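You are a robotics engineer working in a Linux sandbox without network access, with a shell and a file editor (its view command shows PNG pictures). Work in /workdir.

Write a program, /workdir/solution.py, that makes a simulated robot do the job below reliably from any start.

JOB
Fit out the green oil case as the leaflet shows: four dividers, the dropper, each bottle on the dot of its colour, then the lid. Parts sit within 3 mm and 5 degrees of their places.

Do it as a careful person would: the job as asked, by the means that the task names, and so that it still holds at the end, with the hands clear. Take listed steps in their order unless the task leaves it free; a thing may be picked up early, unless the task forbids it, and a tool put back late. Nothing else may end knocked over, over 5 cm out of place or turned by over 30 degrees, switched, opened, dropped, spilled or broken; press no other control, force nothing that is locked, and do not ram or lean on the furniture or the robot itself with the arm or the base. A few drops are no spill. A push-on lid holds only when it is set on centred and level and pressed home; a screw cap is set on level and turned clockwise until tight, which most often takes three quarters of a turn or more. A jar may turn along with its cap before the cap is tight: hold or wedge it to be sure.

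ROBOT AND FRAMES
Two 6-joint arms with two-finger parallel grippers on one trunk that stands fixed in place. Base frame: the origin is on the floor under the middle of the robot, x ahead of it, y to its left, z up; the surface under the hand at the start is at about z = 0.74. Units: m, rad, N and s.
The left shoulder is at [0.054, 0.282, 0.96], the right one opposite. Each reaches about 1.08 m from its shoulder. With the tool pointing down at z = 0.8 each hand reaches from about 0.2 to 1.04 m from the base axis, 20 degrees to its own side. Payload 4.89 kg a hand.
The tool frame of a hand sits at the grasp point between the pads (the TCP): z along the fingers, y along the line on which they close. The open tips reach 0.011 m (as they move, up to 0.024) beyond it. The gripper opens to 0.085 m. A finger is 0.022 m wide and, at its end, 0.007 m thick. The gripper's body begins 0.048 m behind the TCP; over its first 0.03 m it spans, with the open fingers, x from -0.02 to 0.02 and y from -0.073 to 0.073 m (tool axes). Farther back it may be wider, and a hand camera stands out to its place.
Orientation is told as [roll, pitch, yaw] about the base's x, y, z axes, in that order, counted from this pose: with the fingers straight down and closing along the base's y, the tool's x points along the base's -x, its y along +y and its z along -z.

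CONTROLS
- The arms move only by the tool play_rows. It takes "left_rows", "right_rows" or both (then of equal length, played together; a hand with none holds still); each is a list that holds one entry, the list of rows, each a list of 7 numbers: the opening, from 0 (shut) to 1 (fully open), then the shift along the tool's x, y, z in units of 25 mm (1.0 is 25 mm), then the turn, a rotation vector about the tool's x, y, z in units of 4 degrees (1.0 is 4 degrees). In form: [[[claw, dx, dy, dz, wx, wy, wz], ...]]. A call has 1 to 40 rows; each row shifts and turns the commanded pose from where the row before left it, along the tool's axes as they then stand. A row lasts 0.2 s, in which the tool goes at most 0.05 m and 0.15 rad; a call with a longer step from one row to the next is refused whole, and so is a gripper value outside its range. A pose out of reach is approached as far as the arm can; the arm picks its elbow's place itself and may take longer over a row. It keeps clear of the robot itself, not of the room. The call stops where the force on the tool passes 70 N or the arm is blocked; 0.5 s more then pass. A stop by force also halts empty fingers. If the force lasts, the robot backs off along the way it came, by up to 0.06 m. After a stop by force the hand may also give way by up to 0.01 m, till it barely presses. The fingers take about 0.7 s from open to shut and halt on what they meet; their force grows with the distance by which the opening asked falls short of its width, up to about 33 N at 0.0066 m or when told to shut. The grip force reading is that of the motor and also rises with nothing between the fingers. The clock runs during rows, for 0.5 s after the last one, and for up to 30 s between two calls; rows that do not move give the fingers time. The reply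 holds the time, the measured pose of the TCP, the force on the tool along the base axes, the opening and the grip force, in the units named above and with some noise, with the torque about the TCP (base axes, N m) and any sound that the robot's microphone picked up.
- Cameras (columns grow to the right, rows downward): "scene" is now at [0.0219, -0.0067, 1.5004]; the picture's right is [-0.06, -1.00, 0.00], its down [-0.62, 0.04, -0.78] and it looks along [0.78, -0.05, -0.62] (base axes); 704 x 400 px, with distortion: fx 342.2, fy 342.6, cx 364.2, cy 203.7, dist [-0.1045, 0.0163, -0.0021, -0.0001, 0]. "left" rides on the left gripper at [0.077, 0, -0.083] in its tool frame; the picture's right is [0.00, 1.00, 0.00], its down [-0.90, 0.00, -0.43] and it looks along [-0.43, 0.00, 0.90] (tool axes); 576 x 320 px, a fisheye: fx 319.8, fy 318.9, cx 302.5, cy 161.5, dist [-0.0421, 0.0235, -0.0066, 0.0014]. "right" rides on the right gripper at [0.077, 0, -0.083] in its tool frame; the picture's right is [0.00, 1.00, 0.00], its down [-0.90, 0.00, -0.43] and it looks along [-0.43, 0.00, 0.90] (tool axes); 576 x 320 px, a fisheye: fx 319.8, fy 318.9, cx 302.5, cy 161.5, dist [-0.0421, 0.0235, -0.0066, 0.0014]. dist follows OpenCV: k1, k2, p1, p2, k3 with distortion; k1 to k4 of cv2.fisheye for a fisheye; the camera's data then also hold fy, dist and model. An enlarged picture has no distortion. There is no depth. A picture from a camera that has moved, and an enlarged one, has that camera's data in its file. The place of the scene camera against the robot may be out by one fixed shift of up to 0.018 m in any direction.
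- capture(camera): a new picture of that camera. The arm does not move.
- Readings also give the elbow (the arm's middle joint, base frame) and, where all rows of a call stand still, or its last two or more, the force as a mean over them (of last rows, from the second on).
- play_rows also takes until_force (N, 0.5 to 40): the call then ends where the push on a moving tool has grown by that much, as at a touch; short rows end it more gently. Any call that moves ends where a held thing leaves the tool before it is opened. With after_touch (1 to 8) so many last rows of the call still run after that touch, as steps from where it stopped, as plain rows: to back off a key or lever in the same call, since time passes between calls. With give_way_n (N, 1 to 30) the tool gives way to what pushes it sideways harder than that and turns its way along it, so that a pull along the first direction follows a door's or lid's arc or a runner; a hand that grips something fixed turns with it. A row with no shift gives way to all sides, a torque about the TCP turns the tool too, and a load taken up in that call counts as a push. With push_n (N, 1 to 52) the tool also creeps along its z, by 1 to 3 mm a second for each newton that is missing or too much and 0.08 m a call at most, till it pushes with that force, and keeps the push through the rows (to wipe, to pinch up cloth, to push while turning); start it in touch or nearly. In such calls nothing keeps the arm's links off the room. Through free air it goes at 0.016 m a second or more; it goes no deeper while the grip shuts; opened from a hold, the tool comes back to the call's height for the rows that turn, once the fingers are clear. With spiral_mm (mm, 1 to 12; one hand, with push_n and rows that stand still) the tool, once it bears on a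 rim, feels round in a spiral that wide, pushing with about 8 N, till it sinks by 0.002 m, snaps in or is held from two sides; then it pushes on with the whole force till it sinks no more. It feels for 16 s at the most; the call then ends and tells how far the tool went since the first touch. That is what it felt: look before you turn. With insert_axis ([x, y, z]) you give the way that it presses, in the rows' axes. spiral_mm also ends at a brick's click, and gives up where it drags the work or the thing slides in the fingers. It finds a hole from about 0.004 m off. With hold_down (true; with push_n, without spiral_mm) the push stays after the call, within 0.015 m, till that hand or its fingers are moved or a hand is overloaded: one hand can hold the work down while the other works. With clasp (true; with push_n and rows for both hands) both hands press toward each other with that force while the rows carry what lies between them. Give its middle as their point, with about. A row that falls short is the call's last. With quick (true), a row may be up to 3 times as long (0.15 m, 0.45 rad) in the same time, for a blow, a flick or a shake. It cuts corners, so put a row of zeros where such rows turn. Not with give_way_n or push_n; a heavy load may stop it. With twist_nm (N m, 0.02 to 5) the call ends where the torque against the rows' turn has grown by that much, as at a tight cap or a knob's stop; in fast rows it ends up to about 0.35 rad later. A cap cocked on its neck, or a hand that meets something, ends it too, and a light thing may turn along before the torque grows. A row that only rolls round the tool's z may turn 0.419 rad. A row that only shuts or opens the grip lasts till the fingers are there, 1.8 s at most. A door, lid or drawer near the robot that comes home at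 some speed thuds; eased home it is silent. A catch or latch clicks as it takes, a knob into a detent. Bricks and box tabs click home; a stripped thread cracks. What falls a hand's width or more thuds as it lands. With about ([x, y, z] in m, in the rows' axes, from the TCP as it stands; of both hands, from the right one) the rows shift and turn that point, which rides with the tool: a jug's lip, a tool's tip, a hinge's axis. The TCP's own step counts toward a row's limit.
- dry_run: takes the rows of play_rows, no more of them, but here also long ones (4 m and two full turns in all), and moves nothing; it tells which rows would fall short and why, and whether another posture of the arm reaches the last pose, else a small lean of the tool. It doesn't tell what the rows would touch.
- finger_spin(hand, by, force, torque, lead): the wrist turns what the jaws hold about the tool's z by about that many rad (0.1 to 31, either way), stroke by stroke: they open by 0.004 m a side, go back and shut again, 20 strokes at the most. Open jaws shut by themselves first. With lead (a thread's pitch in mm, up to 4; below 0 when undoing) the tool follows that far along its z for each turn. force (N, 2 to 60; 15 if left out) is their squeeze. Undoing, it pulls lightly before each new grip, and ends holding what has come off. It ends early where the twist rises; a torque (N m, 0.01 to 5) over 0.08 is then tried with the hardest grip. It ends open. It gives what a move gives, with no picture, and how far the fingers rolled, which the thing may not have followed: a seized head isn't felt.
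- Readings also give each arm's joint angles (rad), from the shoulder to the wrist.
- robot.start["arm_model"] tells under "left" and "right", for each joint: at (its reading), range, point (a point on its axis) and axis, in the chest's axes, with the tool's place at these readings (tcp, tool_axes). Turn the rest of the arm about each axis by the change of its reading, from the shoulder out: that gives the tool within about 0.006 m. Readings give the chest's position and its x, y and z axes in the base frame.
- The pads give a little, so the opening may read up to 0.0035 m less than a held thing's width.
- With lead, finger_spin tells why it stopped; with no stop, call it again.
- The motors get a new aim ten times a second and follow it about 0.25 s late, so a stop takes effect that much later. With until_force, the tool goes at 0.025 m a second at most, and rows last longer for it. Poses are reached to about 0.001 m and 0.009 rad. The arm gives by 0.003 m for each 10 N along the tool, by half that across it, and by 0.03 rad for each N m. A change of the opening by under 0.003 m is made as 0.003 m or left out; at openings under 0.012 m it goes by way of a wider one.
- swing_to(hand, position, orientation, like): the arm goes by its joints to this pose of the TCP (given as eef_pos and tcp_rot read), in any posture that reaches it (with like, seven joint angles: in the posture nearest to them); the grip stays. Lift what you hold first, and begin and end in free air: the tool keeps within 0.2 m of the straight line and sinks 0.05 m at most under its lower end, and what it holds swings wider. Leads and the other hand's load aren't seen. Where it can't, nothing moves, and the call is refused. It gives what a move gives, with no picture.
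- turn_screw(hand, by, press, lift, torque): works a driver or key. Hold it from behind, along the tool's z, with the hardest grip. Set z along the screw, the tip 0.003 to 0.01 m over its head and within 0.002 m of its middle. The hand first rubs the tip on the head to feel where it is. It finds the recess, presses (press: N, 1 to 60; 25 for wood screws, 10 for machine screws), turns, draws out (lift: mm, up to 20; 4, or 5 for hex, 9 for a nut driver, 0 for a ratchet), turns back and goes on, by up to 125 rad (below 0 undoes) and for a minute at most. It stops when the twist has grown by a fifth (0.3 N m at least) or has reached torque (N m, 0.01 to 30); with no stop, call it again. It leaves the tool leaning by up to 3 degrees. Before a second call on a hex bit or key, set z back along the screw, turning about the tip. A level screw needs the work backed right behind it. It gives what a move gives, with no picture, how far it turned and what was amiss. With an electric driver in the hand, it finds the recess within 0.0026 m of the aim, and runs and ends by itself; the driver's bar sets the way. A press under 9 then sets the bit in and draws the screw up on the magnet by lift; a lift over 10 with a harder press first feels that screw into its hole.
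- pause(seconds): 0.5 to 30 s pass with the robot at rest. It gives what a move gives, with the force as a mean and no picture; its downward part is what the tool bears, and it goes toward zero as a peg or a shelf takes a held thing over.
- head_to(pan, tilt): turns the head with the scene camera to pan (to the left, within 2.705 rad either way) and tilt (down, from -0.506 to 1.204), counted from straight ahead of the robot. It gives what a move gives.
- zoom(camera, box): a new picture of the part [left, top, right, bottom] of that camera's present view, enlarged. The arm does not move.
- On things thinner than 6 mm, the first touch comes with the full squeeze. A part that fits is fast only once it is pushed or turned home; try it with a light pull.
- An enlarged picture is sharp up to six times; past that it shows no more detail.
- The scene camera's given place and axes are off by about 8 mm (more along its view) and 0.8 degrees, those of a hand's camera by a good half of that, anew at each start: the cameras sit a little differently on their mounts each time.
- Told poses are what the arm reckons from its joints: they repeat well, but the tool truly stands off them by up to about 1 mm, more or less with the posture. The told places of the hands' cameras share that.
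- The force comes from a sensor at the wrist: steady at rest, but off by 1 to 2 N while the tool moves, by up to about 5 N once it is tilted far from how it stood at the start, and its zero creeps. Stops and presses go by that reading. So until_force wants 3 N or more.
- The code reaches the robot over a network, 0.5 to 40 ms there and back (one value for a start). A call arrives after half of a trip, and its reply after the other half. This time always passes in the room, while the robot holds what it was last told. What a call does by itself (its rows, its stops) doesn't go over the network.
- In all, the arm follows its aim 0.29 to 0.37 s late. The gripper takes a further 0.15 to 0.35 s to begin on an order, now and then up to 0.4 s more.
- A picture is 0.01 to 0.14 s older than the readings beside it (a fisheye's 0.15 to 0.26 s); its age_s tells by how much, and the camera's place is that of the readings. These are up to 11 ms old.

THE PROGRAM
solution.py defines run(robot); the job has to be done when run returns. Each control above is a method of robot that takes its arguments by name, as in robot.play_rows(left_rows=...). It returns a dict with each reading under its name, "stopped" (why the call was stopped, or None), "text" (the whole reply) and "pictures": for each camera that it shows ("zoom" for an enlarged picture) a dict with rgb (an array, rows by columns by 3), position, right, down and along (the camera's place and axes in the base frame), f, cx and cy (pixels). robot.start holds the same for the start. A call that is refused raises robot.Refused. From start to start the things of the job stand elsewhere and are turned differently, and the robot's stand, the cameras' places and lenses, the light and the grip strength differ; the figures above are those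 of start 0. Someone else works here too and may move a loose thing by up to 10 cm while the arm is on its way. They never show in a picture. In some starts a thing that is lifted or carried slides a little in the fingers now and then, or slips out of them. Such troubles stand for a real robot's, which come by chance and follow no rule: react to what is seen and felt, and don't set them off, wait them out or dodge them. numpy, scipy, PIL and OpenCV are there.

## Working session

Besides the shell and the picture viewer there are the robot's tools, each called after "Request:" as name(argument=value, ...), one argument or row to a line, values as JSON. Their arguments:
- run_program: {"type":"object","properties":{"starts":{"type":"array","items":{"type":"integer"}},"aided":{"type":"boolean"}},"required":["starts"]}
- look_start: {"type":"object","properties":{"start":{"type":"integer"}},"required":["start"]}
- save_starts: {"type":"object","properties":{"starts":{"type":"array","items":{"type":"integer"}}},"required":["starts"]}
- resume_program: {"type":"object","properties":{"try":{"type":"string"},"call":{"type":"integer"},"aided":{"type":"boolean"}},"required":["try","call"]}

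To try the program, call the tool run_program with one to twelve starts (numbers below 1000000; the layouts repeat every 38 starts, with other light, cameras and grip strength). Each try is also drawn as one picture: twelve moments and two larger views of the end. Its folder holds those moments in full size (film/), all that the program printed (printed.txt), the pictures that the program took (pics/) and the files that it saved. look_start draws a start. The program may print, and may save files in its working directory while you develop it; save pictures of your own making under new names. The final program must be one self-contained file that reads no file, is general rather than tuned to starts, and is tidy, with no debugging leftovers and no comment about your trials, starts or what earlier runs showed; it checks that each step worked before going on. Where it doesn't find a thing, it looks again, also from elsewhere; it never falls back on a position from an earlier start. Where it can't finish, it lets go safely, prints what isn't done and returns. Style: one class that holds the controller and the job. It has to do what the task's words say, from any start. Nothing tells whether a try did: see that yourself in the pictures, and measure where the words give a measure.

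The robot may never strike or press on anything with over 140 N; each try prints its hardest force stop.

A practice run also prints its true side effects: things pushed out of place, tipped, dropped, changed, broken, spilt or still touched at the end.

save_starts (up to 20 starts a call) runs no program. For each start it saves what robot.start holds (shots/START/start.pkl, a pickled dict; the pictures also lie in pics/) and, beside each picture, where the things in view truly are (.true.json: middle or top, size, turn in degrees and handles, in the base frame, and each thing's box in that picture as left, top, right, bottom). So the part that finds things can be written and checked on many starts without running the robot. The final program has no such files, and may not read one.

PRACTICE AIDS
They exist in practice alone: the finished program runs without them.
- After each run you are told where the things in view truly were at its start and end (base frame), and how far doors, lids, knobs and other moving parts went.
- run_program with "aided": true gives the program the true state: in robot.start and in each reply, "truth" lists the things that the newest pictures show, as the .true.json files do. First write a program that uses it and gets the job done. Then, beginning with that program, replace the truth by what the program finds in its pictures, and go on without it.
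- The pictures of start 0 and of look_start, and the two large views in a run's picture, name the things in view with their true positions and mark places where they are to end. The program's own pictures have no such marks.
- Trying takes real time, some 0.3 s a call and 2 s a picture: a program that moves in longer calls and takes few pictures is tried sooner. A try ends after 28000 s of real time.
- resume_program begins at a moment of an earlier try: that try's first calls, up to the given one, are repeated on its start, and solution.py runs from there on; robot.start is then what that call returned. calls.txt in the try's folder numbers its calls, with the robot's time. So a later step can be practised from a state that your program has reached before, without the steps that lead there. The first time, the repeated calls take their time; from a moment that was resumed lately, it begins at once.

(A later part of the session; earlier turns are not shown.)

Request:
run_program(
  starts=[0],
)

```text
start 0: the program ran to its end; ended at 23 s after 22 calls; force stops 0; side effects: none; picture: runs/004_start0/film.png
truly, at the start (base frame, m): oil case middle [0.833, -0.025, 0.764], turned -144.0 degrees; pale divider middle [0.769, 0.259, 0.763], turned -93.0 degrees; dark divider middle [0.823, 0.256, 0.763], turned -93.0 degrees; pale divider middle [0.742, 0.26, 0.763], turned -93.0 degrees; dark divider middle [0.796, 0.257, 0.763], turned -93.0 degrees; glass dropper middle [0.974, -0.424, 0.756], turned 79.0 degrees; lavender bottle middle [0.863, -0.139, 0.753], turned -6.0 degrees; eucalyptus bottle middle [0.746, -0.309, 0.777], turned -171.0 degrees; tea tree bottle middle [0.949, -0.38, 0.777], turned -113.0 degrees; peppermint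 bottle middle [0.641, -0.26, 0.77], turned 43.0 degrees; lemon bottle middle [0.888, -0.426, 0.777], turned -40.0 degrees; mandarin bottle middle [0.833, -0.294, 0.777], turned 139.0 degrees; clove bottle middle [0.686, -0.406, 0.77], turned 13.0 degrees; geranium bottle middle [1.05, -0.337, 0.752], turned 86.0 degrees; frankincense bottle middle [0.995, -0.222, 0.777], turned 122.0 degrees; oil case lid middle [0.927, 0.328, 0.78], turned -176.0 degrees
truly, at the end (base frame, m): oil case middle [0.833, -0.025, 0.764], turned -144.0 degrees; pale divider middle [0.769, 0.259, 0.763], turned -93.0 degrees; dark divider middle [0.823, 0.256, 0.763], turned -93.0 degrees; pale divider middle [0.742, 0.26, 0.763], turned -93.0 degrees; dark divider middle [0.796, 0.257, 0.763], turned -93.0 degrees; glass dropper middle [0.974, -0.424, 0.756], turned 79.0 degrees; lavender bottle middle [0.863, -0.139, 0.753], turned -6.0 degrees; eucalyptus bottle middle [0.746, -0.309, 0.777], turned -171.0 degrees; tea tree bottle middle [0.949, -0.38, 0.777], turned -113.0 degrees; peppermint bottle middle [0.641, -0.26, 0.77], turned 43.0 degrees; lemon bottle middle [0.888, -0.426, 0.777], turned -40.0 degrees; mandarin bottle middle [0.833, -0.294, 0.777], turned 139.0 degrees; clove bottle middle [0.686, -0.406, 0.77], turned 13.0 degrees; geranium bottle middle [1.05, -0.337, 0.752], turned 86.0 degrees; frankincense bottle middle [0.995, -0.222, 0.777], turned 122.0 degrees; oil case lid middle [0.927, 0.328, 0.78], turned -176.0 degrees
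l's z of: [2.967, -2.967]
chest position: [-0.0001, -0.0, 0.9599]
chest axes: [[1.0, -0.0001, 0.0002], [0.0001, 1.0, 0.0001], [-0.0002, -0.0001, 1.0]]
head pan, tilt: [-0.063, 0.675]
pic left None real 0.71 (320, 576, 3) 319.8 302.5 161.5 ['stopped', 'text', 'taken', 'pictures']
pic left [150, 0, 450, 320] real 0.56 (576, 576, 3) 468.5 293.3 291.2 ['stopped', 'text', '1.46 times; it has an f, cx and cy of its own', 'pictures']
go left 3 real 1.09 t 3.8 err [-0.3  0.5  1. ] [ 0.002 -0.005 -0.002] None []
pic left [150, 0, 450, 320] real 0.60 (576, 576, 3) 468.5 293.3 291.2 ['stopped', 'text', '1.46 times; it has an f, cx and cy of its own', 'pictures']
go left 12 real 2.04 t 7.7 err [ 1.1 -0.3 -1.6] [-0.004  0.002  0.003] None []
pic left [150, 0, 450, 320] real 0.78 (576, 576, 3) 468.5 293.3 291.2 ['stopped', 'text', '1.46 times; it has an f, cx and cy of its own', 'pictures']
go left 12 real 1.66 t 10.8 err [-0.1  0.1  0.6] [-0.003  0.     0.   ] None []
go right 9 real 1.33 t 13.2 err [-0.2 -0.1  0.8] [-0.003  0.002  0.003] None []
pic right None real 0.77 (320, 576, 3) 319.8 302.5 161.5 ['stopped', 'text', 'taken', 'pictures']
go right 5 real 0.89 t 14.8 err [ 0.98  0.96 -0.5 ] [0.     0.     0.0017] None []
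pic right None real 0.62 (320, 576, 3) 319.8 302.5 161.5 ['stopped', 'text', 'taken', 'pictures']
pic right [150, 0, 450, 320] real 0.60 (576, 576, 3) 468.5 293.3 291.2 ['stopped', 'text', '1.46 times; it has an f, cx and cy of its own', 'pictures']
go right 12 real 1.84 t 17.9 err [-0.64 -0.88 -0.9 ] [-0.0007 -0.0042 -0.0035] None []
pic right None real 0.73 (320, 576, 3) 319.8 302.5 161.5 ['stopped', 'text', 'taken', 'pictures']
pic right [150, 0, 450, 320] real 0.62 (576, 576, 3) 468.5 293.3 291.2 ['stopped', 'text', '1.46 times; it has an f, cx and cy of its own', 'pictures']
go right 23 real 1.90 t 21.5 err [-9.56 13.38 -0.8 ] [-6.0000e-04 -2.1000e-03  1.3341e+00] None []
pic right None real 0.83 (320, 576, 3) 319.8 302.5 161.5 ['stopped', 'text', 'taken', 'pictures']
pic right [150, 0, 450, 320] real 0.60 (576, 576, 3) 468.5 293.3 291.2 ['stopped', 'text', '1.46 times; it has an f, cx and cy of its own', 'pictures']
go right 2 real 0.61 t 22.6 err [-0.28 -0.86  0.6 ] [0.0016 0.0012 0.0013] None []
pic right None real 0.61 (320, 576, 3) 319.8 302.5 161.5 ['stopped', 'text', 'taken', 'pictures']
pic right [150, 0, 450, 320] real 0.60 (576, 576, 3) 468.5 293.3 291.2 ['stopped', 'text', '1.46 times; it has an f, cx and cy of its own', 'pictures']
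```

```bash
cd /workdir; head -c 2200 runs/004_start0/printed.txt; ls runs/004_start0/pics | grep png; cat > dev/mont.py <<'E'
import sys
from PIL import Image
def mont(files,out,cols=2,scale=1):
    ims=[Image.open(f) if isinstance(f,str) else Image.fromarray(f) for f in files]
    if scale!=1: ims=[i.resize((int(i.width*scale),int(i.height*scale)),Image.LANCZOS) for i in ims]
    w=max(i.width for i in ims);h=max(i.height for i in ims)
    W=Image.new('RGB',(w*cols,h*((len(ims)+cols-1)//cols)))
    for k,i in enumerate(ims): W.paste(i,((k%cols)*w,(k//cols)*h))
    W.save(out)
if __name__=='__main__':
    mont(sys.argv[4:],sys.argv[1],int(sys.argv[2]),float(sys.argv[3]))
E
python3 dev/mont.py view/a.png 3 1 runs/004_start0/pics/0{03,05,07,13,16,22}_zoom.png
```

```text
/workdir/runs/004_start0 ['.link', 'solution.py', 'printed.txt', 'pics']
go left 5 real 0.88 t 1.6 err [ 0.2 -0.3  0.4] [ 0.001  0.003 -0.002] None []
t: 1.6
left_eef_pos: [0.7002, 0.2597, 0.9304]
left_tcp_rot: [0.001, 0.003, -0.002]
left_force: [-0.9, -1.3, 0.7]
left_wrist_torque: [0.19, -0.13, 0.02]
left_width: 0.0853
left_grasp_force: 0.1
left_joint angles: [0.04, 0.469, 0.0, 1.539, 2.005, 1.573, 0.038]
left_elbow: [0.2518, 0.405, 1.3389]
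right_eef_pos: [0.516, -0.2167, 1.0597]
right_tcp_rot: [-0.002, 0.0, 0.003]
right_force: [-0.1, -0.5, 0.0]
right_wrist_torque: [0.08, 0.01, 0.01]
right_width: 0.0853
right_grasp_force: 0.0
right_joint angles: [0.148, -0.003, 0.0, 1.789, 1.784, 1.573, 0.145]
right_elbow: [0.0581, -0.413, 1.385]
left joints allow a turn about the tool's z of: [2.967, -2.967]
chest position: [-0.0001, -0.0, 0.9599]
chest axes: [[1.0, -0.0001, 0.0002], [0.0001, 1.0, 0.0001], [-0.0002, -0.0001, 1.0]]
head pan, tilt: [-0.063, 0.675]
pic left None real 0.71 (320, 576, 3) 319.8 302.5 161.5 ['stopped', 'text', 'taken', 'pictures']
pic left [150, 0, 450, 320] real 0.56 (576, 576, 3) 468.5 293.3 291.2 ['stopped', 'text', '1.46 times; it has an f, cx and cy of its own', 'pictures']
go left 3 real 1.09 t 3.8 err [-0.3  0.5  1. ] [ 0.002 -0.005 -0.002] None []
pic left [150, 0, 450, 320] real 0.60 (576, 576, 3) 468.5 293.3 291.2 ['stopped', 'text', '1.46 times; it has an f, cx and cy of its own', 'pictures']
go left 12 real 2.04 t 7.7 err [ 1.1 -0.3 -1.6] [-0.004  0.002  0.003] None []
pic left [150, 0, 450, 320] real 0.78 (576, 576, 3) 468.5 293.3 291.2 ['stopped', 'text', '1.46 times; it has an f, cx and cy of its own', 'pictures']
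go left 12 real 1.66 t 10.8 err [-0.1  0.1  0.6] [-0.003  0.     0.   ] None []
go right 9 real 1.33 t 13.2 err [-0.2 -0.1  0.8] [-0.003  0.002  0.003] None []
pic right None real 0.77 (320, 576, 3) 319.8 302.5 161.5 ['stopped', 'text', 'taken', 'pictures']
go right 5 real 0.89 t 14.8 err [ 0.98  0.96 -0.5 ] [0.     0.     0.0017] None []
pic right None real 0.62 (320, 576, 3) 319.8 302.5 161.5 ['stopped', 'text', 'taken', 'pictures']
pic right [150, 0, 450, 320] real 0.60 (576, 576, 3) 468.5 293.3 291.2 ['stopped', 'text', '000_left.png
000_right.png
000_scene.png
002_left.png
003_zoom.png
005_zoom.png
008_zoom.png
012_right.png
014_right.png
015_zoom.png
017_right.png
018_zoom.png
021_right.png
022_zoom.png
024_right.png
025_zoom.pngTraceback (most recent call last):
  File "/workdir/dev/mont.py", line 11, in <module>
    mont(sys.argv[4:],sys.argv[1],int(sys.argv[2]),float(sys.argv[3]))
    ~~~~^^^^^^^^^^^^^^^^^^^^^^^^^^^^^^^^^^^^^^^^^^^^^^^^^^^^^^^^^^^^^^
  File "/workdir/dev/mont.py", line 4, in mont
    ims=[Image.open(f) if isinstance(f,str) else Image.fromarray(f) for f in files]
         ~~~~~~~~~~^^^
    fp = builtins.open(filename, "rb")
FileNotFoundError: [Errno 2] No such file or directory: 'runs/004_start0/pics/007_zoom.png'
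```

```bash
cd /workdir; python3 dev/mont.py view/a.png 3 1 runs/004_start0/pics/0{03,05,08,15,18,25}_zoom.png; cat runs/004_start0/calls.txt | head -30
```

```text
1 1.6 s play_rows
2 1.7 s capture
3 1.7 s zoom
4 3.8 s play_rows
5 3.8 s zoom
6 7.7 s play_rows
7 7.7 s zoom
8 10.8 s play_rows
9 13.2 s play_rows
10 13.2 s capture
11 14.8 s play_rows
12 14.9 s capture
13 14.9 s zoom
14 17.9 s play_rows
15 18.0 s capture
16 18.0 s zoom
17 21.5 s play_rows
18 21.5 s capture
19 21.5 s zoom
20 22.6 s play_rows
21 22.6 s capture
22 22.7 s zoom
```

View /workdir/view/a.png

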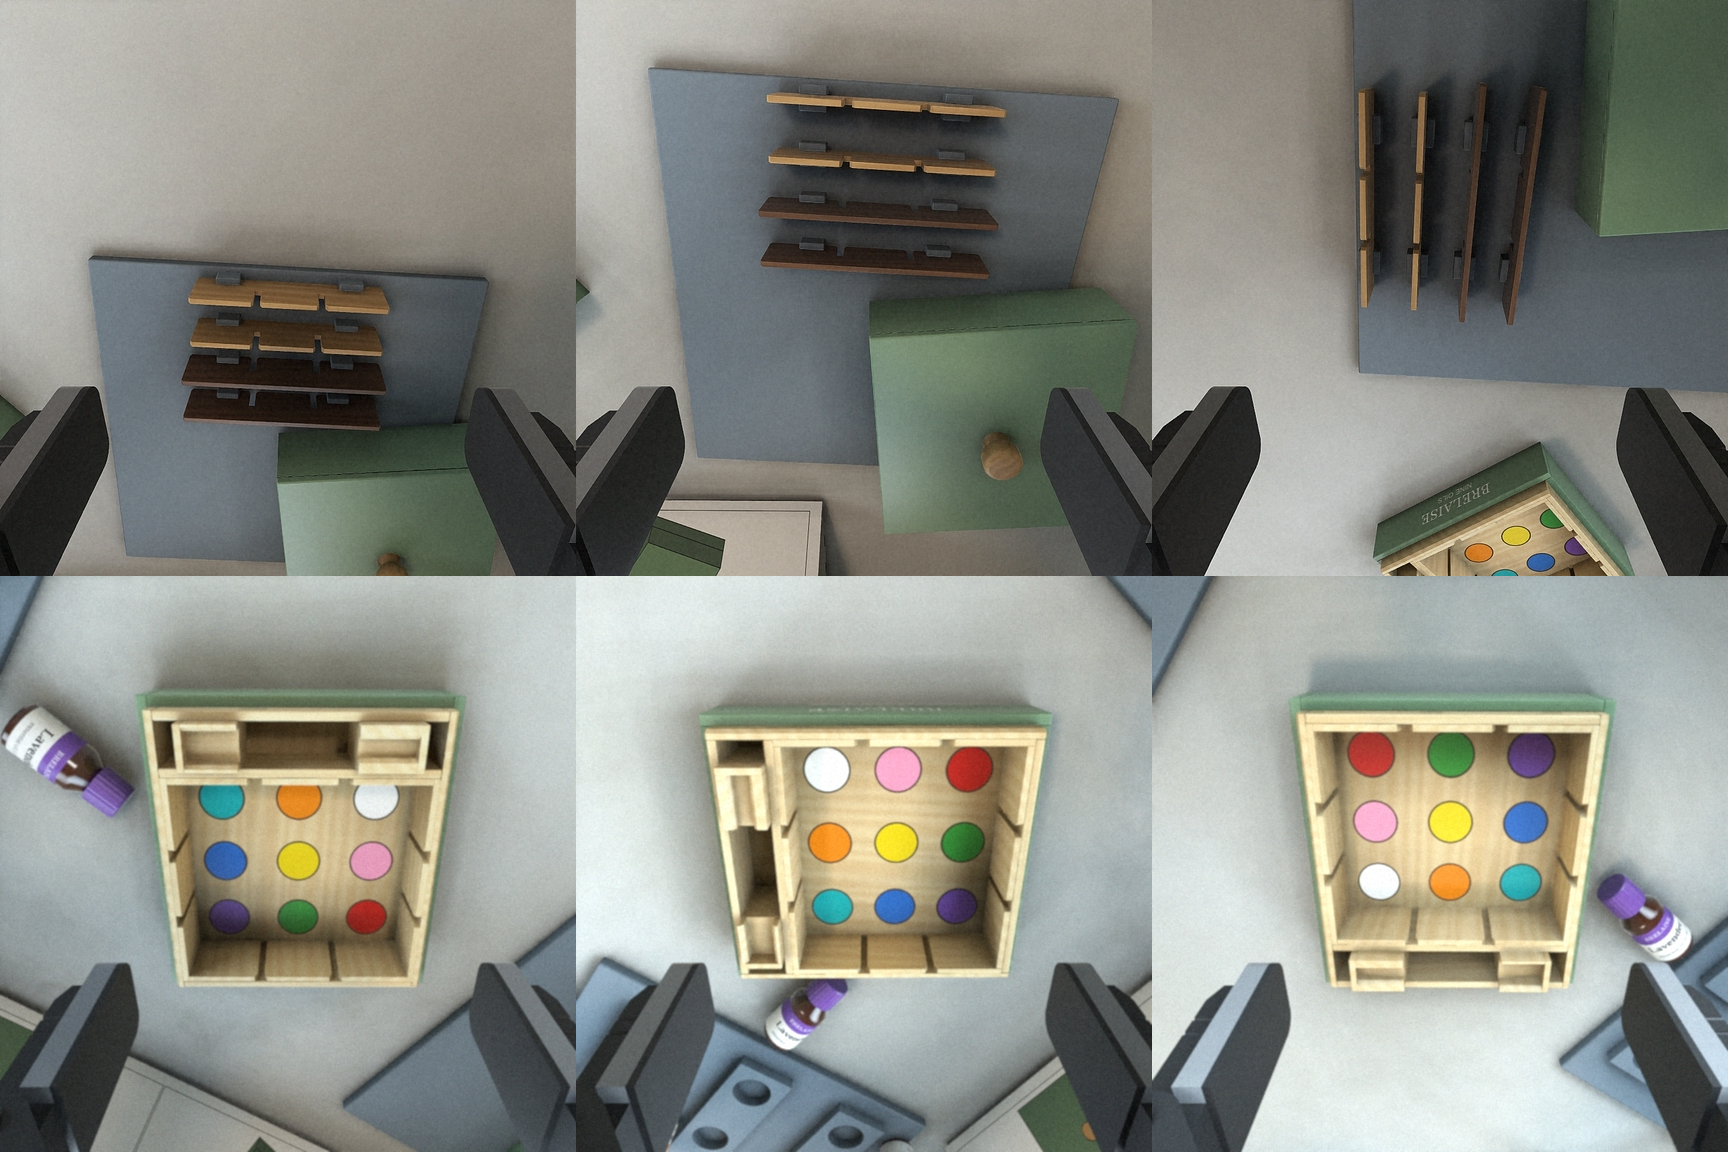

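```bash
cd /workdir; cat > dev/xlib.py <<'E'
import numpy as np, time, pickle, os
from scipy.spatial.transform import Rotation as Rot
R0=np.diag([-1.,1,-1])
def rpy(r): return Rot.from_euler('xyz',r).as_matrix()@R0
def rv(v): return Rot.from_rotvec(v).as_matrix()
CAM=np.array([0.077,0,-0.083])
class X:
    def __init__(s,robot):
        s.r=robot; s.st=robot.start; s.open={'left':1.,'right':1.}; s.log=[]
    def pose(s,h): return np.array(s.st[h+'_eef_pos']),rpy(s.st[h+'_tcp_rot'])
    def rows(s,h,rows,**kw):
        s.st=s.r.play_rows(**{h+'_rows':[[[float(x) for x in r] for r in rows]]},**kw)
    def go(s,h,p,R,op=None,hold=0,v=0.04,**kw):
        if op is not None: s.open[h]=op
        p0,Ra=s.pose(h); p=np.array(p,float)
        w=Rot.from_matrix(Ra.T@R).as_rotvec()
        n=int(max(1,np.ceil(np.linalg.norm(p-p0)/v),np.ceil(np.linalg.norm(w)/0.14)))
        rows=[]
        for k in range(n):
            Rk=Ra@Rot.from_rotvec(w*k/n).as_matrix()
            rows.append([s.open[h],*(Rk.T@(p-p0)/n/0.025),*(w/n/np.radians(4))])
        rows+=[[s.open[h],0,0,0,0,0,0]]*hold
        s.rows(h,rows,**kw)
        q,Rq=s.pose(h)
        print('go',h,n,'t',s.st['t'],'err',np.round((q-p)*1000,2),np.round(Rot.from_matrix(Rq@R.T).as_rotvec(),4),s.st['stopped'],s.st[h+'_force'],s.st[h+'_width'])
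    def pic(s,cam,box=None,tag=''):
        r=s.r.capture(camera=cam) if box is None else s.r.zoom(camera=cam,box=[float(b) for b in box])
        p=dict(list(r['pictures'].values())[0]); p['tag']=tag; p['cam']=cam; p['st']={k:v for k,v in s.st.items() if k not in('pictures','text')}
        s.log.append(p)
        return p
    def lookat(s,h,tgt,dist,yaw,elev,**kw):
        # camera axis on tgt; elev: angle of view off vertical
        R=rpy([0,0,yaw])@rv([0,np.radians(25.4)-elev,0])
        a=R@np.array([-0.429,0,0.9033])
        s.go(h,np.array(tgt)-a*dist-R@CAM,R,**kw)
    def save(s): pickle.dump(s.log,open('log.pkl','wb'))
E
cat dev/xlib.py > solution.py; cat >> solution.py <<'E'
def run(robot):
    x=X(robot); d=np.radians
    h='left'
    x.go(h,[0.65,0.1,1.0],rpy([0,0,0]))
    def show(n):
        print(n,x.st['t'],x.st[h+'_eef_pos'],x.st[h+'_tcp_rot'],x.st[h+'_force'])
    for k in range(3):
        x.rows(h,[[1,0,0,0,0,0,0]]); show('zero')
    for k in range(2):
        x.st=robot.pause(seconds=0.5); show('pause')
    for k in range(6):
        x.rows(h,[[1,0,0.3/25,0,0,0,0]]); show('+0.3y')
    for k in range(6):
        x.rows(h,[[1,0,-0.3/25,0,0,0,0]]); show('-0.3y')
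    for k in range(3):
        x.rows(h,[[1,0,0,0,0,0,0.05]]); show('+0.2deg')
    for k in range(2):
        x.rows(h,[[1,1,1,0,0,0,1]]*3); show('big')
        x.rows(h,[[1,0,0,0,0,0,0]]); show('zero')
        x.rows(h,[[1,-1,-1,0,0,0,0]]*3+[[1,0,0,0,0,0,0]]*2); show('big back hold')
        x.rows(h,[[1,0,0,0,0,0,0]]); show('zero')
    x.go('right',[0.45,-0.45,1.1],rpy([0,0,0]))
    c=np.array([0.833,-0.025,0.765])
    for yaw,el,dist in ((36,0,0.22),(36,25,0.2),(36,50,0.22),(-9,25,0.2),(-54,50,0.22),(-54,25,0.2),(-54,0,0.22),(-54,0,0.32),(-99,20,0.2),(-144,0,0.22)):
        x.lookat(h,c,dist,d(yaw),d(el),hold=2)
        x.pic(h,[302-140,161-140,302+140,161+140],'case')
        if el==0 and dist<0.3 or el==50:
            for a,b in ((0,0),(0,1),(1,0),(1,1)):
                x.pic(h,[302-130+a*120,161-130+b*120,302+10+a*120,161+10+b*120],'caseq')
    x.go(h,[0.7,0.2,1.0],rpy([0,0,-1]))
    for yaw,el,dist in ((0,60,0.22),(0,25,0.2),(-93,10,0.2),(-93,50,0.2)):
        x.lookat(h,[0.78,0.258,0.765],dist,d(yaw),d(el),hold=2)
        x.pic(h,[302-110,161-110,302+110,161+110],'div')
    x.go(h,[0.7,0.2,1.0],rpy([0,0,0]))
    for yaw,el,dist in ((0,60,0.25),(0,25,0.25),(-45,25,0.25)):
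        x.lookat(h,[0.927,0.328,0.79],dist,d(yaw),d(el),hold=2)
        x.pic(h,[302-140,161-140,302+140,161+140],'lid')
        x.pic(h,[302-50,161-50,302+50,161+50],'knob')
    x.go(h,[0.7,0.2,1.0],rpy([0,0,0]))
    x.go(h,[0.5,0.45,1.05],rpy([0,0,0]))
    h='right'
    x.go(h,[0.7,-0.1,1.0],rpy([0,0,0]))
    for yaw,el,dist in ((36,0,0.22),(36,35,0.2),(-54,0,0.22),(-54,25,0.3),(100,10,0.22)):
        x.lookat(h,c,dist,d(yaw),d(el),hold=2)
        x.pic(h,[302-140,161-140,302+140,161+140],'case')
    x.lookat(h,[0.863,-0.139,0.753],0.2,0,d(10),hold=2); x.pic(h,[302-60,161-60,302+60,161+60],'lying')
    x.lookat(h,[0.641,-0.26,0.77],0.2,0,d(70),hold=2); x.pic(h,[302-60,161-60,302+60,161+60],'stand')
    x.lookat(h,[0.641,-0.26,0.77],0.2,0,d(25),hold=2); x.pic(h,[302-60,161-60,302+60,161+60],'stand')
    x.lookat(h,[0.86,-0.32,0.76],0.35,0,d(25),hold=2); x.pic(h,None,'all'); x.pic(h,[142,0,462,320],'all')
    for yaw,el in ((0,25),(-40,25),(40,30)):
        x.lookat(h,[0.974,-0.424,0.756],0.22,d(yaw),d(el),hold=2); x.pic(h,[302-80,161-80,302+80,161+80],'dropper')
    x.go(h,[0.6,-0.1,1.0],rpy([0,0,0]))
    for op in (1,0.5,0.25,0.1,0):
        x.go(h,[0.6,-0.1,1.0],rpy([0,0,0]),op=op,hold=6)
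        x.pic(h,[202,120,402,320],'fing')
    x.save()
E
```

```text
(no output)
```

Request:
run_program(
  starts=[0],
)

```text
start 0: the program ran to its end; ended at 125 s after 128 calls; force stops 0; side effects: none; picture: runs/005_start0/film.png
truly, at the start (base frame, m): oil case middle [0.833, -0.025, 0.764], turned -144.0 degrees; pale divider middle [0.769, 0.259, 0.763], turned -93.0 degrees; dark divider middle [0.823, 0.256, 0.763], turned -93.0 degrees; pale divider middle [0.742, 0.26, 0.763], turned -93.0 degrees; dark divider middle [0.796, 0.257, 0.763], turned -93.0 degrees; glass dropper middle [0.974, -0.424, 0.756], turned 79.0 degrees; lavender bottle middle [0.863, -0.139, 0.753], turned -6.0 degrees; eucalyptus bottle middle [0.746, -0.309, 0.777], turned -171.0 degrees; tea tree bottle middle [0.949, -0.38, 0.777], turned -113.0 degrees; peppermint bottle middle [0.641, -0.26, 0.77], turned 43.0 degrees; lemon bottle middle [0.888, -0.426, 0.777], turned -40.0 degrees; mandarin bottle middle [0.833, -0.294, 0.777], turned 139.0 degrees; clove bottle middle [0.686, -0.406, 0.77], turned 13.0 degrees; geranium bottle middle [1.05, -0.337, 0.752], turned 86.0 degrees; frankincense bottle middle [0.995, -0.222, 0.777], turned 122.0 degrees; oil case lid middle [0.927, 0.328, 0.78], turned -176.0 degrees
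truly, at the end (base frame, m): oil case middle [0.833, -0.025, 0.764], turned -144.0 degrees; pale divider middle [0.769, 0.259, 0.763], turned -93.0 degrees; dark divider middle [0.823, 0.256, 0.763], turned -93.0 degrees; pale divider middle [0.742, 0.26, 0.763], turned -93.0 degrees; dark divider middle [0.796, 0.257, 0.763], turned -93.0 degrees; glass dropper middle [0.974, -0.424, 0.756], turned 79.0 degrees; lavender bottle middle [0.863, -0.139, 0.753], turned -6.0 degrees; eucalyptus bottle middle [0.746, -0.309, 0.777], turned -171.0 degrees; tea tree bottle middle [0.949, -0.38, 0.777], turned -113.0 degrees; peppermint bottle middle [0.641, -0.26, 0.77], turned 43.0 degrees; lemon bottle middle [0.888, -0.426, 0.777], turned -40.0 degrees; mandarin bottle middle [0.833, -0.294, 0.777], turned 139.0 degrees; clove bottle middle [0.686, -0.406, 0.77], turned 13.0 degrees; geranium bottle middle [1.05, -0.337, 0.752], turned 86.0 degrees; frankincense bottle middle [0.995, -0.222, 0.777], turned 122.0 degrees; oil case lid middle [0.927, 0.328, 0.78], turned -176.0 degrees
ne [0.5, -0.7, -1.2] 0.0853
go left 6 t 63.5 err [-0.35  0.51 -0.33] [-0.0016  0.0019  0.0003] None [-3.1, -0.5, 1.1] 0.0853
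go left 12 t 66.6 err [ 0.  -0.7 -0.1] [ 0.005 -0.006  0.   ] None [-0.5, -0.9, 0.4] 0.0853
go left 6 t 68.8 err [-0.6   0.4  -1.19] [-0.0041  0.0089 -0.0048] None [-1.1, 0.3, -1.8] 0.0853
go left 5 t 70.9 err [ 0.05 -0.7  -0.43] [-0.002 -0.004  0.002] None [-0.5, -0.8, -0.6] 0.0853
go left 6 t 73.2 err [-0.02  0.52  0.37] [ 0.0014 -0.0014  0.0034] None [-0.8, -0.7, 0.3] 0.0853
go left 7 t 75.4 err [-0.6 -0.4  0. ] [0.003 0.    0.004] None [-0.2, -1.2, -0.1] 0.0853
go left 9 t 77.8 err [1.7 1.4 0.1] [-0.005  0.003 -0.007] None [-0.5, -1.0, -0.1] 0.0853
go right 12 t 81.6 err [ 1.3 -1.6  0.7] [ 0.002 -0.003 -0.005] None [0.4, 0.1, 0.2] 0.0853
go right 6 t 83.3 err [-63.96 -38.25  48.01] [ 0.057  -0.1726 -0.2415] None [-0.6, -1.0, -0.4] 0.0853
go right 4 t 86.1 err [ 0.1   0.97 -0.72] [-0.0039  0.0053  0.0037] None [0.7, 0.3, 0.5] 0.0853
go right 12 t 89.6 err [ 0.05 -0.14  0.01] [ 0.0024 -0.0038 -0.0057] None [-1.3, -1.1, -0.8] 0.0853
go right 4 t 91.4 err [-0.28  0.14  0.35] [0.     0.     0.0015] None [0.1, 0.3, -0.3] 0.0853
go right 20 t 94.3 err [-15.07  11.64  34.11] [ 0.075  -0.1614 -1.262 ] None [-0.2, -0.3, -0.7] 0.0853
go right 5 t 95.5 err [-41.45  82.3   37.91] [-0.0374 -0.095   0.2831] None [0.0, -0.2, -1.3] 0.0853
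go right 9 t 98.8 err [ 0.24 -0.4   0.64] [-0.005  -0.0056  0.0001] None [3.8, 3.4, 1.0] 0.0853
go right 6 t 101.1 err [ 0.32 -0.3  -0.12] [-0.     0.     0.002] None [0.2, -0.6, -0.2] 0.0853
go right 6 t 103.3 err [ 0.02 -0.9  -0.66] [-0.     0.     0.002] None [-0.1, 0.5, -0.3] 0.0853
go right 6 t 105.7 err [-0.03  0.7  -0.94] [-0.     0.     0.002] None [0.2, -0.6, 0.0] 0.0853
go right 6 t 107.9 err [-0.41 -0.35 -0.04] [ 0.0065 -0.0016 -0.0069] None [0.2, -0.1, -0.3] 0.0853
go right 11 t 111.2 err [0.08 0.2  0.84] [-0.0038  0.0076  0.002 ] None [0.4, 0.8, 0.2] 0.0853
go right 13 t 114.5 err [-1.5  0.  -1.4] [-0.004 -0.008  0.002] None [0.4, -0.6, 0.0] 0.0853
go right 1 t 116.5 err [0.9 0.2 0.2] [-0.002 -0.     0.003] None [0.2, -0.3, -0.3] 0.0853
go right 1 t 118.5 err [-0.2 -0.7  0.2] [ 0.003  0.009 -0.005] None [0.8, -0.1, -0.4] 0.0433
go right 1 t 120.6 err [-0.1  0.3  0.1] [ 0.004 -0.003  0.003] None [-0.3, -0.1, 0.1] 0.0211
go right 1 t 122.7 err [-0.1  0.3  0.1] [ 0.004 -0.003  0.003] None [-0.1, -0.1, 0.3] 0.0084
go right 1 t 124.7 err [-0.2 -0.9 -0.2] [-0.005 -0.002 -0.005] None [0.1, -0.2, -0.2] 0.0
```

```bash
cd /workdir; head -52 runs/005_start0/printed.txt | cut -c1-130; python3 -c "
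import pickle,sys
sys.path.insert(0,'dev')
from mont import mont
L=pickle.load(open('runs/005_start0/log.pkl','rb'))
print([(i,p['tag']) for i,p in enumerate(L)])
mont([p['rgb'] for p in L if p['tag']=='case' and p['cam']=='left'][:6],'view/a.png',3)
"
```

```text
go left 5 t 1.6 err [ 0.5 -0.8 -0.6] [ 0.005  0.002 -0.002] None [-0.8, -1.0, 0.3] 0.0853
zero 2.5 [0.6505, 0.1001, 0.9997] [0.002, 0.0, -0.002] [-0.2, -0.5, 0.5]
zero 3.3 [0.6505, 0.1001, 0.9997] [0.002, 0.0, -0.002] [0.0, -0.4, 0.5]
zero 4.1 [0.6505, 0.1001, 0.9997] [0.002, 0.0, -0.002] [0.1, -0.5, 0.5]
pause 5.1 [0.6505, 0.1001, 0.9997] [0.002, 0.0, -0.002] [-0.1, -0.4, 0.6]
pause 6.2 [0.6505, 0.1001, 0.9997] [0.002, 0.0, -0.002] [-0.1, -0.5, 0.7]
+0.3y 7.0 [0.6505, 0.1001, 0.9997] [0.002, 0.0, -0.002] [-0.2, -0.5, 0.6]
+0.3y 7.8 [0.6505, 0.1001, 0.9997] [0.002, 0.0, -0.002] [-0.2, -0.6, 0.6]
+0.3y 8.6 [0.6505, 0.101, 0.9997] [0.002, 0.0, -0.002] [-0.2, -0.1, 0.4]
+0.3y 9.4 [0.6505, 0.101, 0.9997] [0.002, 0.0, -0.002] [-0.1, 0.0, 0.6]
+0.3y 10.2 [0.6505, 0.1009, 0.9997] [0.002, 0.0, -0.002] [0.0, -0.1, 0.7]
+0.3y 11.0 [0.6508, 0.1021, 0.9997] [0.002, 0.0, -0.002] [-0.3, 0.2, 0.1]
-0.3y 11.8 [0.6508, 0.102, 0.9997] [0.002, 0.0, -0.002] [-0.5, 0.1, 0.1]
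-0.3y 12.7 [0.6506, 0.101, 0.9998] [0.002, 0.0, -0.002] [-0.4, -0.5, 0.4]
-0.3y 13.5 [0.6506, 0.101, 0.9998] [0.002, 0.0, -0.002] [-0.6, -0.5, 0.3]
-0.3y 14.3 [0.6506, 0.101, 0.9998] [0.002, 0.0, -0.002] [-0.3, -0.4, 0.3]
-0.3y 15.1 [0.6507, 0.1, 0.9998] [0.002, 0.0, -0.002] [-0.3, -0.4, 0.1]
-0.3y 15.9 [0.6507, 0.1, 0.9998] [0.002, 0.0, -0.002] [-0.3, -0.6, 0.1]
+0.2deg 16.7 [0.6507, 0.1, 0.9998] [0.002, 0.0, -0.002] [-0.2, -0.3, -0.1]
+0.2deg 17.6 [0.6507, 0.1, 0.9998] [0.002, 0.0, -0.002] [-0.4, -0.3, 0.4]
+0.2deg 18.4 [0.6507, 0.1, 0.9998] [0.002, 0.0, -0.01] [-0.9, -0.6, -0.2]
big 19.6 [0.581, 0.1811, 0.9998] [-0.004, -0.005, -0.222] [-0.6, -0.9, -0.5]
zero 20.4 [0.5817, 0.1803, 0.9998] [-0.002, -0.002, -0.22] [-0.3, -1.2, -0.6]
big back hold 22.0 [0.6386, 0.0904, 1.0] [-0.002, -0.002, -0.222] [-0.2, -0.6, -0.4]
zero 22.8 [0.6385, 0.0907, 1.0001] [-0.002, -0.003, -0.22] [-0.2, -0.6, -0.4]
big 24.3 [0.588, 0.1848, 0.9991] [-0.002, 0.0, -0.429] [-0.8, -0.8, -0.1]
zero 25.1 [0.5881, 0.1845, 0.9993] [-0.002, 0.0, -0.429] [-0.5, -0.6, -0.2]
big back hold 26.7 [0.625, 0.0847, 0.9994] [-0.002, 0.0, -0.429] [-0.7, -0.5, -0.1]
zero 27.5 [0.625, 0.0848, 0.9993] [-0.002, 0.0, -0.429] [-1.0, -0.5, 0.1]
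go right 7 t 29.6 err [ 0.2 -0.7 -0.1] [0.004 0.    0.004] None [0.3, 0.2, -0.1] 0.0853
go left 9 t 31.8 err [-50.06  19.95  24.71] [ 0.0141 -0.1005 -0.2167] None [-2.0, -0.8, 0.6] 0.0853
go left 3 t 33.7 err [ 0.47 -1.13  1.78] [-0.0028  0.0005 -0.0003] None [-1.1, -0.4, 0.4] 0.0853
go left 4 t 35.5 err [-1.04  0.4  -0.59] [-0.0014  0.0019  0.0007] None [0.6, -1.0, -1.7] 0.0853
go left 7 t 38.2 err [-0.08  0.63 -0.82] [-0.0006 -0.0039  0.0001] None [-0.5, -1.3, 0.0] 0.0853
go left 7 t 40.7 err [-0.1  -0.56  0.41] [0.     0.0023 0.0006] None [-3.0, -0.1, 0.4] 0.0853
go left 4 t 42.8 err [ 0.57  0.03 -0.22] [0.0016 0.0012 0.0015] None [-1.0, -1.0, -0.2] 0.0853
go left 4 t 43.8 err [-19.65  27.96 -11.99] [-0.2854 -0.21    0.0009] None [-0.5, -1.3, -0.1] 0.0853
go left 3 t 44.9 err [ -20.64   28.05 -110.79] [-0.2845 -0.2095  0.0009] None [0.0, -1.7, 0.1] 0.0853
go left 6 t 47.1 err [ 0.47 -0.08  0.05] [-0.0008  0.0031 -0.0028] None [-0.2, -0.9, -0.2] 0.0853
go left 7 t 49.6 err [-0.44 -0.45  0.11] [ 0.0058 -0.0003  0.0024] None [0.8, -0.4, -1.7] 0.0853
go left 12 t 52.9 err [ 0.7  0.9 -1.4] [-0.0053 -0.001  -0.    ] None [-0.6, -0.6, -1.0] 0.0853
go left 9 t 55.7 err [-0.58  0.6   0.11] [-0.     -0.0001 -0.002 ] None [-1.3, -0.2, -1.4] 0.0853
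go left 5 t 57.8 err [ 0.32 -0.1   0.18] [-0.002  0.002  0.004] None [-0.5, -0.5, 0.2] 0.0853
go left 12 t 61.2 err [-0.29  0.13  0.21] [ 0.005  -0.0041 -0.0029] None [0.5, -0.7, -1.2] 0.0853
go left 6 t 63.5 err [-0.35  0.51 -0.33] [-0.0016  0.0019  0.0003] None [-3.1, -0.5, 1.1] 0.0853
go left 12 t 66.6 err [ 0.  -0.7 -0.1] [ 0.005 -0.006  0.   ] None [-0.5, -0.9, 0.4] 0.0853
go left 6 t 68.8 err [-0.6   0.4  -1.19] [-0.0041  0.0089 -0.0048] None [-1.1, 0.3, -1.8] 0.0853
go left 5 t 70.9 err [ 0.05 -0.7  -0.43] [-0.002 -0.004  0.002] None [-0.5, -0.8, -0.6] 0.0853
go left 6 t 73.2 err [-0.02  0.52  0.37] [ 0.0014 -0.0014  0.0034] None [-0.8, -0.7, 0.3] 0.0853
go left 7 t 75.4 err [-0.6 -0.4  0. ] [0.003 0.    0.004] None [-0.2, -1.2, -0.1] 0.0853
go left 9 t 77.8 err [1.7 1.4 0.1] [-0.005  0.003 -0.007] None [-0.5, -1.0, -0.1] 0.0853
go right 12 t 81.6 err [ 1.3 -1.6  0.7] [ 0.002 -0.003 -0.005] None [0.4, 0.1, 0.2] 0.0853
[(0, 'case'), (1, 'caseq'), (2, 'caseq'), (3, 'caseq'), (4, 'caseq'), (5, 'case'), (6, 'case'), (7, 'caseq'), (8, 'caseq'), (9, 'caseq'), (10, 'caseq'), (11, 'case'), (12, 'case'), (13, 'caseq'), (14, 'caseq'), (15, 'caseq'), (16, 'caseq'), (17, 'case'), (18, 'case'), (19, 'caseq'), (20, 'caseq'), (21, 'caseq'), (22, 'caseq'), (23, 'case'), (24, 'case'), (25, 'case'), (26, 'caseq'), (27, 'caseq'), (28, 'caseq'), (29, 'caseq'), (30, 'div'), (31, 'div'), (32, 'div'), (33, 'div'), (34, 'lid'), (35, 'knob'), (36, 'lid'), (37, 'knob'), (38, 'lid'), (39, 'knob'), (40, 'case'), (41, 'case'), (42, 'case'), (43, 'case'), (44, 'case'), (45, 'lying'), (46, 'stand'), (47, 'stand'), (48, 'all'), (49, 'all'), (50, 'dropper'), (51, 'dropper'), (52, 'dropper'), (53, 'fing'), (54, 'fing'), (55, 'fing'), (56, 'fing'), (57, 'fing')]
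```

View /workdir/view/a.png

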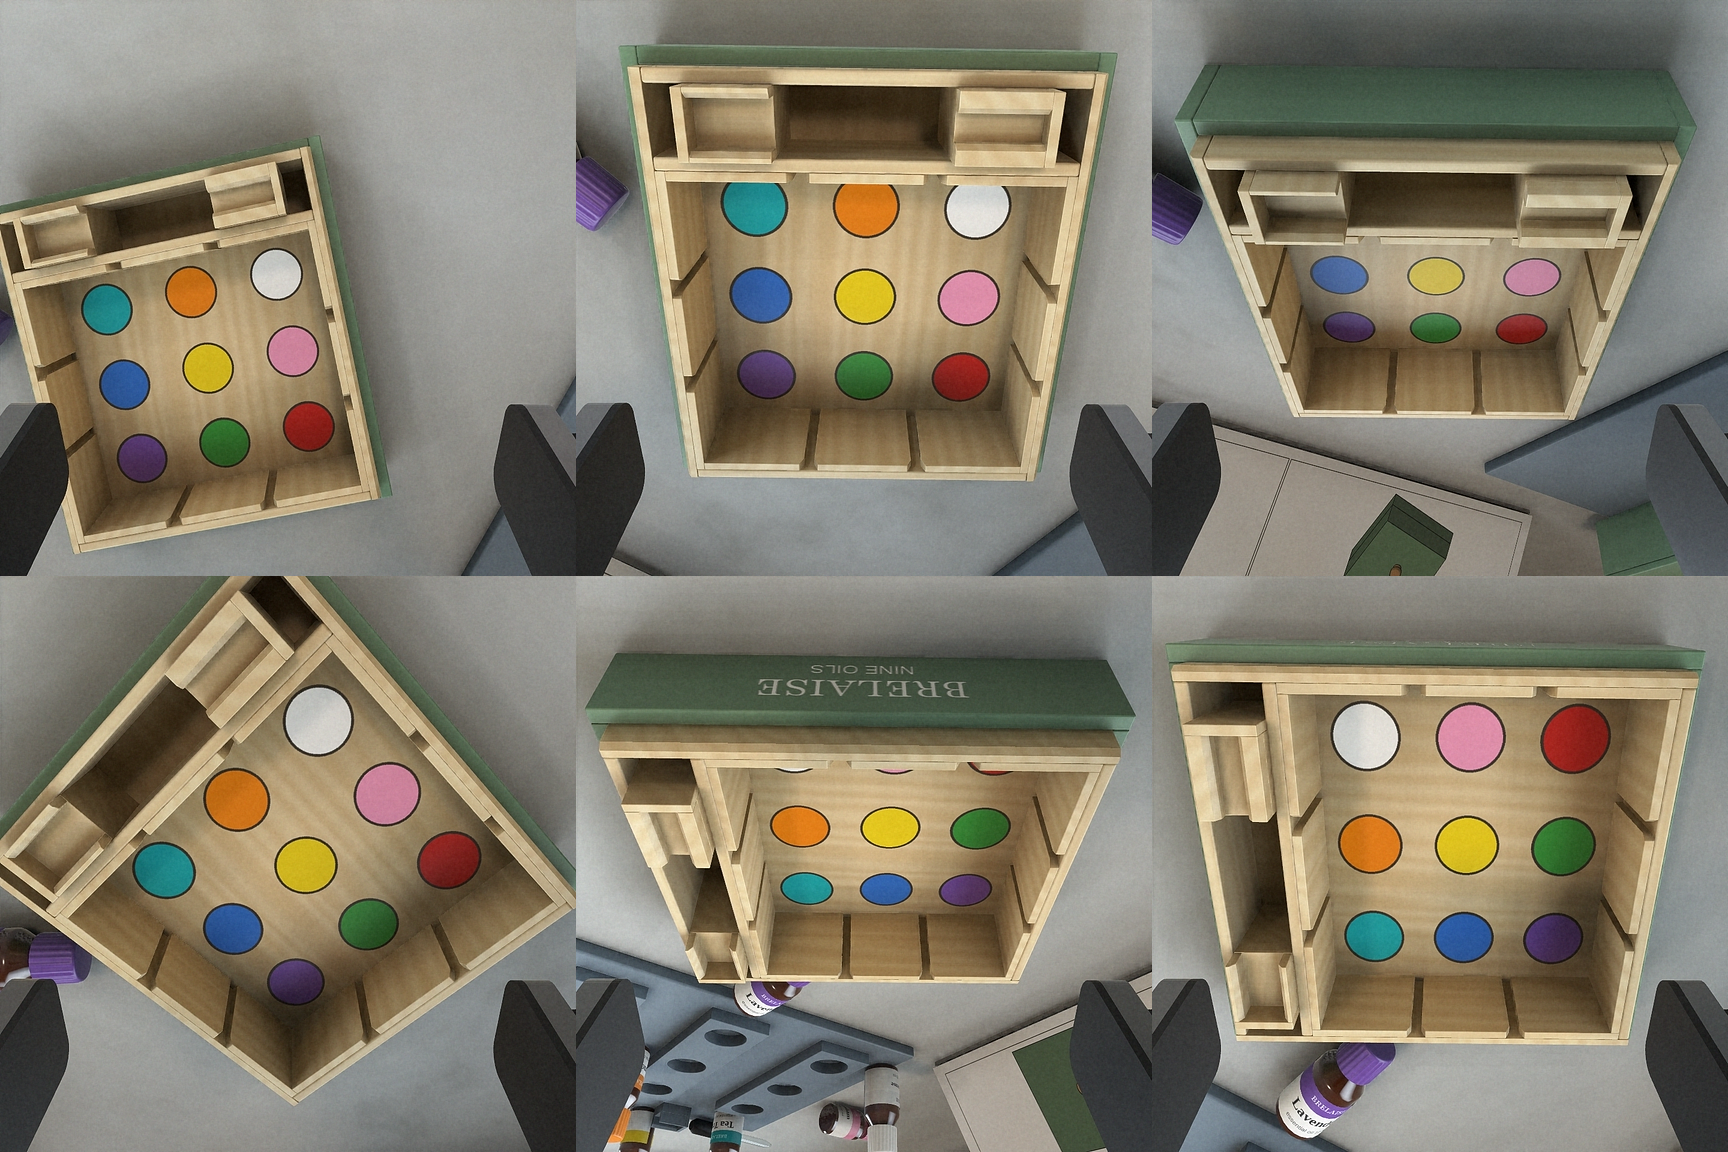

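```bash
cd /workdir; cat > dev/meas.py <<'E'
import pickle, numpy as np, cv2
from scipy.spatial.transform import Rotation as Rot
from scipy.optimize import least_squares
from scipy.ndimage import map_coordinates
def rv(v): return Rot.from_rotvec(v).as_matrix()
class V:
    def __init__(s,p,d=np.zeros(6)):
        s.p=p; s.rgb=p['rgb']; R=np.array([p['right'],p['down'],p['along']]).T
        u,_,vt=np.linalg.svd(R); s.R0=u@vt; s.t0=np.array(p['position']); s.set(d)
    def set(s,d): s.R=s.R0@rv(d[3:]); s.t=s.t0+s.R0@d[:3]
    def proj(s,P):
        q=(np.asarray(P)-s.t)@s.R
        return np.stack([s.p['f']*q[...,0]/q[...,2]+s.p['cx'],s.p['f']*q[...,1]/q[...,2]+s.p['cy']],-1)
    def ray(s,uv):
        uv=np.asarray(uv,float)
        d=np.stack([(uv[...,0]-s.p['cx'])/s.p['f'],(uv[...,1]-s.p['cy'])/s.p['f'],np.ones(uv.shape[:-1])],-1)@s.R.T
        return d/np.linalg.norm(d,axis=-1,keepdims=True)
    def onz(s,uv,z):
        d=s.ray(uv); return s.t+d*((z-s.t[2])/d[...,2])[...,None]
    def samp(s,P):
        uv=s.proj(P).astype(np.float32)
        return cv2.remap(s.rgb,uv[...,0],uv[...,1],cv2.INTER_CUBIC)
def ortho(v,o,ex,ey,xr,yr,res,grid=0.005):
    xs=np.arange(xr[0],xr[1],res); ys=np.arange(yr[1],yr[0],-res)
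    P=np.array(o)+xs[None,:,None]*np.array(ex)+ys[:,None,None]*np.array(ey)
    im=v.samp(P).copy(); ov=im.copy()
    for x in np.arange(np.ceil(xr[0]/grid),xr[1]/grid):
        c=int(round((x*grid-xr[0])/res)); cv2.line(ov,(c,0),(c,9999),(0,255,255) if x%2==0 else (0,100,255),1)
    for y in np.arange(np.ceil(yr[0]/grid),yr[1]/grid):
        c=int(round((yr[1]-y*grid)/res)); cv2.line(ov,(0,c),(9999,c),(0,255,255) if y%2==0 else (0,100,255),1)
    im=cv2.addWeighted(im,0.7,ov,0.3,0)
    for x in np.arange(np.ceil(xr[0]/grid/2),xr[1]/grid/2):
        cv2.putText(im,'%d'%round(x*grid*2000),(int((x*grid*2-xr[0])/res)+2,12),0,0.4,(255,0,0),1)
    for y in np.arange(np.ceil(yr[0]/grid/2),yr[1]/grid/2):
        cv2.putText(im,'%d'%round(y*grid*2000),(2,int((yr[1]-y*grid*2)/res)-2),0,0.4,(255,0,0),1)
    return im
def rings(v,z):
    res=0.0005
    xs=np.arange(0.72,0.95,res); ys=np.arange(-0.14,0.09,res)
    P=np.stack(np.broadcast_arrays(xs[None,:],ys[:,None],z),-1)
    g=v.samp(P).max(2).astype(np.float32)
    bh=cv2.morphologyEx(g,cv2.MORPH_BLACKHAT,np.ones((7,7)))/(cv2.blur(g,(9,9))+10)
    best=None
    for r in (21,22,23,24):
        k=np.zeros((61,61),np.float32); cv2.circle(k,(30,30),r,1,2); k/=k.sum()
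        sc=cv2.filter2D(np.minimum(bh,0.4),-1,k); best=sc if best is None else np.maximum(best,sc)
    out=[]
    for i in range(9):
        y,x=np.unravel_index(best.argmax(),best.shape)
        if best[y,x]<0.25: break
        c=P[y,x].copy(); cv2.circle(best,(int(x),int(y)),30,0,-1)
        a=np.arange(48)*2*np.pi/48; rr=np.arange(0.008,0.0145,0.00005); U=np.stack([np.cos(a),np.sin(a),0*a],1)
        Q=c+U[:,None]*rr[None,:,None]
        pr=cv2.GaussianBlur(v.samp(Q).max(2).astype(np.float32),(0,0),sigmaX=4,sigmaY=0.01)
        E=c+U*rr[pr.argmin(1)][:,None]
        out.append((c,v.proj(E)))
    return out
if __name__=='__main__':
    L=pickle.load(open('/workdir/runs/005_start0/log.pkl','rb'))
    yaw=np.radians(-144); Rc=rv([0,0,yaw]); c0=np.array([0.833,-0.025,0.74])
    obs=[]
    for i,p in enumerate(L):
        if p['tag']!='case': continue
        v=V(p); rs=rings(v,0.746)
        for c,uv in rs:
            l=(c-c0)@Rc
            obs.append((v,p['cam'],int(round((l[0]+0.014)/0.035)),int(round(l[1]/0.039)),uv,i))
        print(i,len(rs),[tuple(np.round(((c-c0)@Rc)[:2]*1000).astype(int).tolist()) for c,_ in rs][:4])
    def res(x):
        out=[]; Rr=rv([0,0,x[14]]); 
        for v,cam,i,j,uv,_ in obs:
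            v.set(x[:6] if cam=='left' else x[6:12])
            c=np.array([x[12],x[13],x[15]])+Rr@np.array([i*x[16],j*x[17],0])
            if cam=='right': c=c+x[19:22]
            out.append((np.linalg.norm(v.onz(uv,c[2])-c,axis=1)-x[18])*1000)
        return np.concatenate(out)
    x=np.r_[np.zeros(12),0.843,-0.017,yaw,0.746,0.035,0.039,0.011,0,0,0]
    s=least_squares(res,x,loss='cauchy',f_scale=0.3,x_scale=0.001)
    print(np.round(s.x*1000,2),np.median(abs(s.fun)))
    r=s.fun.reshape(len(obs),-1)
    for i in sorted({o[5] for o in obs}): print(i,np.round(np.median(abs(r[[o[5]==i for o in obs]])),3),end='; ')
    np.save('/workdir/dev/cal0.npy',s.x)
E
cd dev; python3 meas.py
```

```text
0 9 [(-13, 42), (-50, 43), (-51, -40), (-13, 1)]
5 8 [(-12, 41), (-50, 42), (-50, -41), (-13, 1)]
6 6 [(-49, 42), (-50, -41), (-12, 1), (-12, -41)]
11 9 [(-11, 42), (-48, 42), (27, 41), (27, 0)]
12 6 [(28, 39), (-10, 39), (-10, -2), (27, -3)]
17 9 [(-10, 41), (-47, 41), (27, 40), (-48, -42)]
18 9 [(-9, 39), (-46, 39), (28, 38), (-10, -2)]
23 9 [(-9, 41), (-47, 41), (28, 41), (-48, -42)]
24 9 [(-10, 39), (-47, 40), (28, 39), (-10, -2)]
25 9 [(27, 38), (-10, 38), (-47, 39), (-48, -44)]
40 3 [(-14, 38), (-51, 38), (-15, -2)]
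41 3 [(-49, 38), (-13, 37), (-13, -3)]
42 4 [(-14, 41), (22, 41), (-50, 41), (-15, 1)]
43 3 [(-14, 41), (-51, 42), (22, 41)]
44 5 [(-13, 38), (23, 38), (-50, 38), (-14, -3)]
[ 2.83000e+00 -8.00000e-01  6.59000e+00  2.68000e+00 -4.92000e+00
  5.76000e+00 -2.92000e+00 -9.80000e-01 -1.48000e+00  1.44000e+00
  8.60000e-01  1.45600e+01  8.41660e+02 -1.69500e+01 -2.53163e+03
  7.44190e+02  3.63900e+01  4.04300e+01  1.16600e+01  1.06000e+00
 -1.11000e+00  1.42000e+00] 0.09818254969983733
0 0.087; 5 0.089; 6 0.162; 11 0.079; 12 0.18; 17 0.057; 18 1.083; 23 0.055; 24 0.103; 25 0.061; 40 0.911; 41 0.223; 42 0.071; 43 0.169; 44 0.097; 
```

```bash
cd /workdir; python3 -c "
import pickle,sys
sys.path.insert(0,'dev')
from mont import mont
L=pickle.load(open('runs/005_start0/log.pkl','rb'))
mont([L[i]['rgb'] for i in (30,31,33,34,35,39)],'view/a.png',3,0.9)
mont([L[i]['rgb'] for i in (46,47,49,50,51,52)],'view/b.png',3,0.9)
mont([L[i]['rgb'] for i in (54,55,56,57)],'view/c.png',4,0.6)
"
```

```text
(no output)
```

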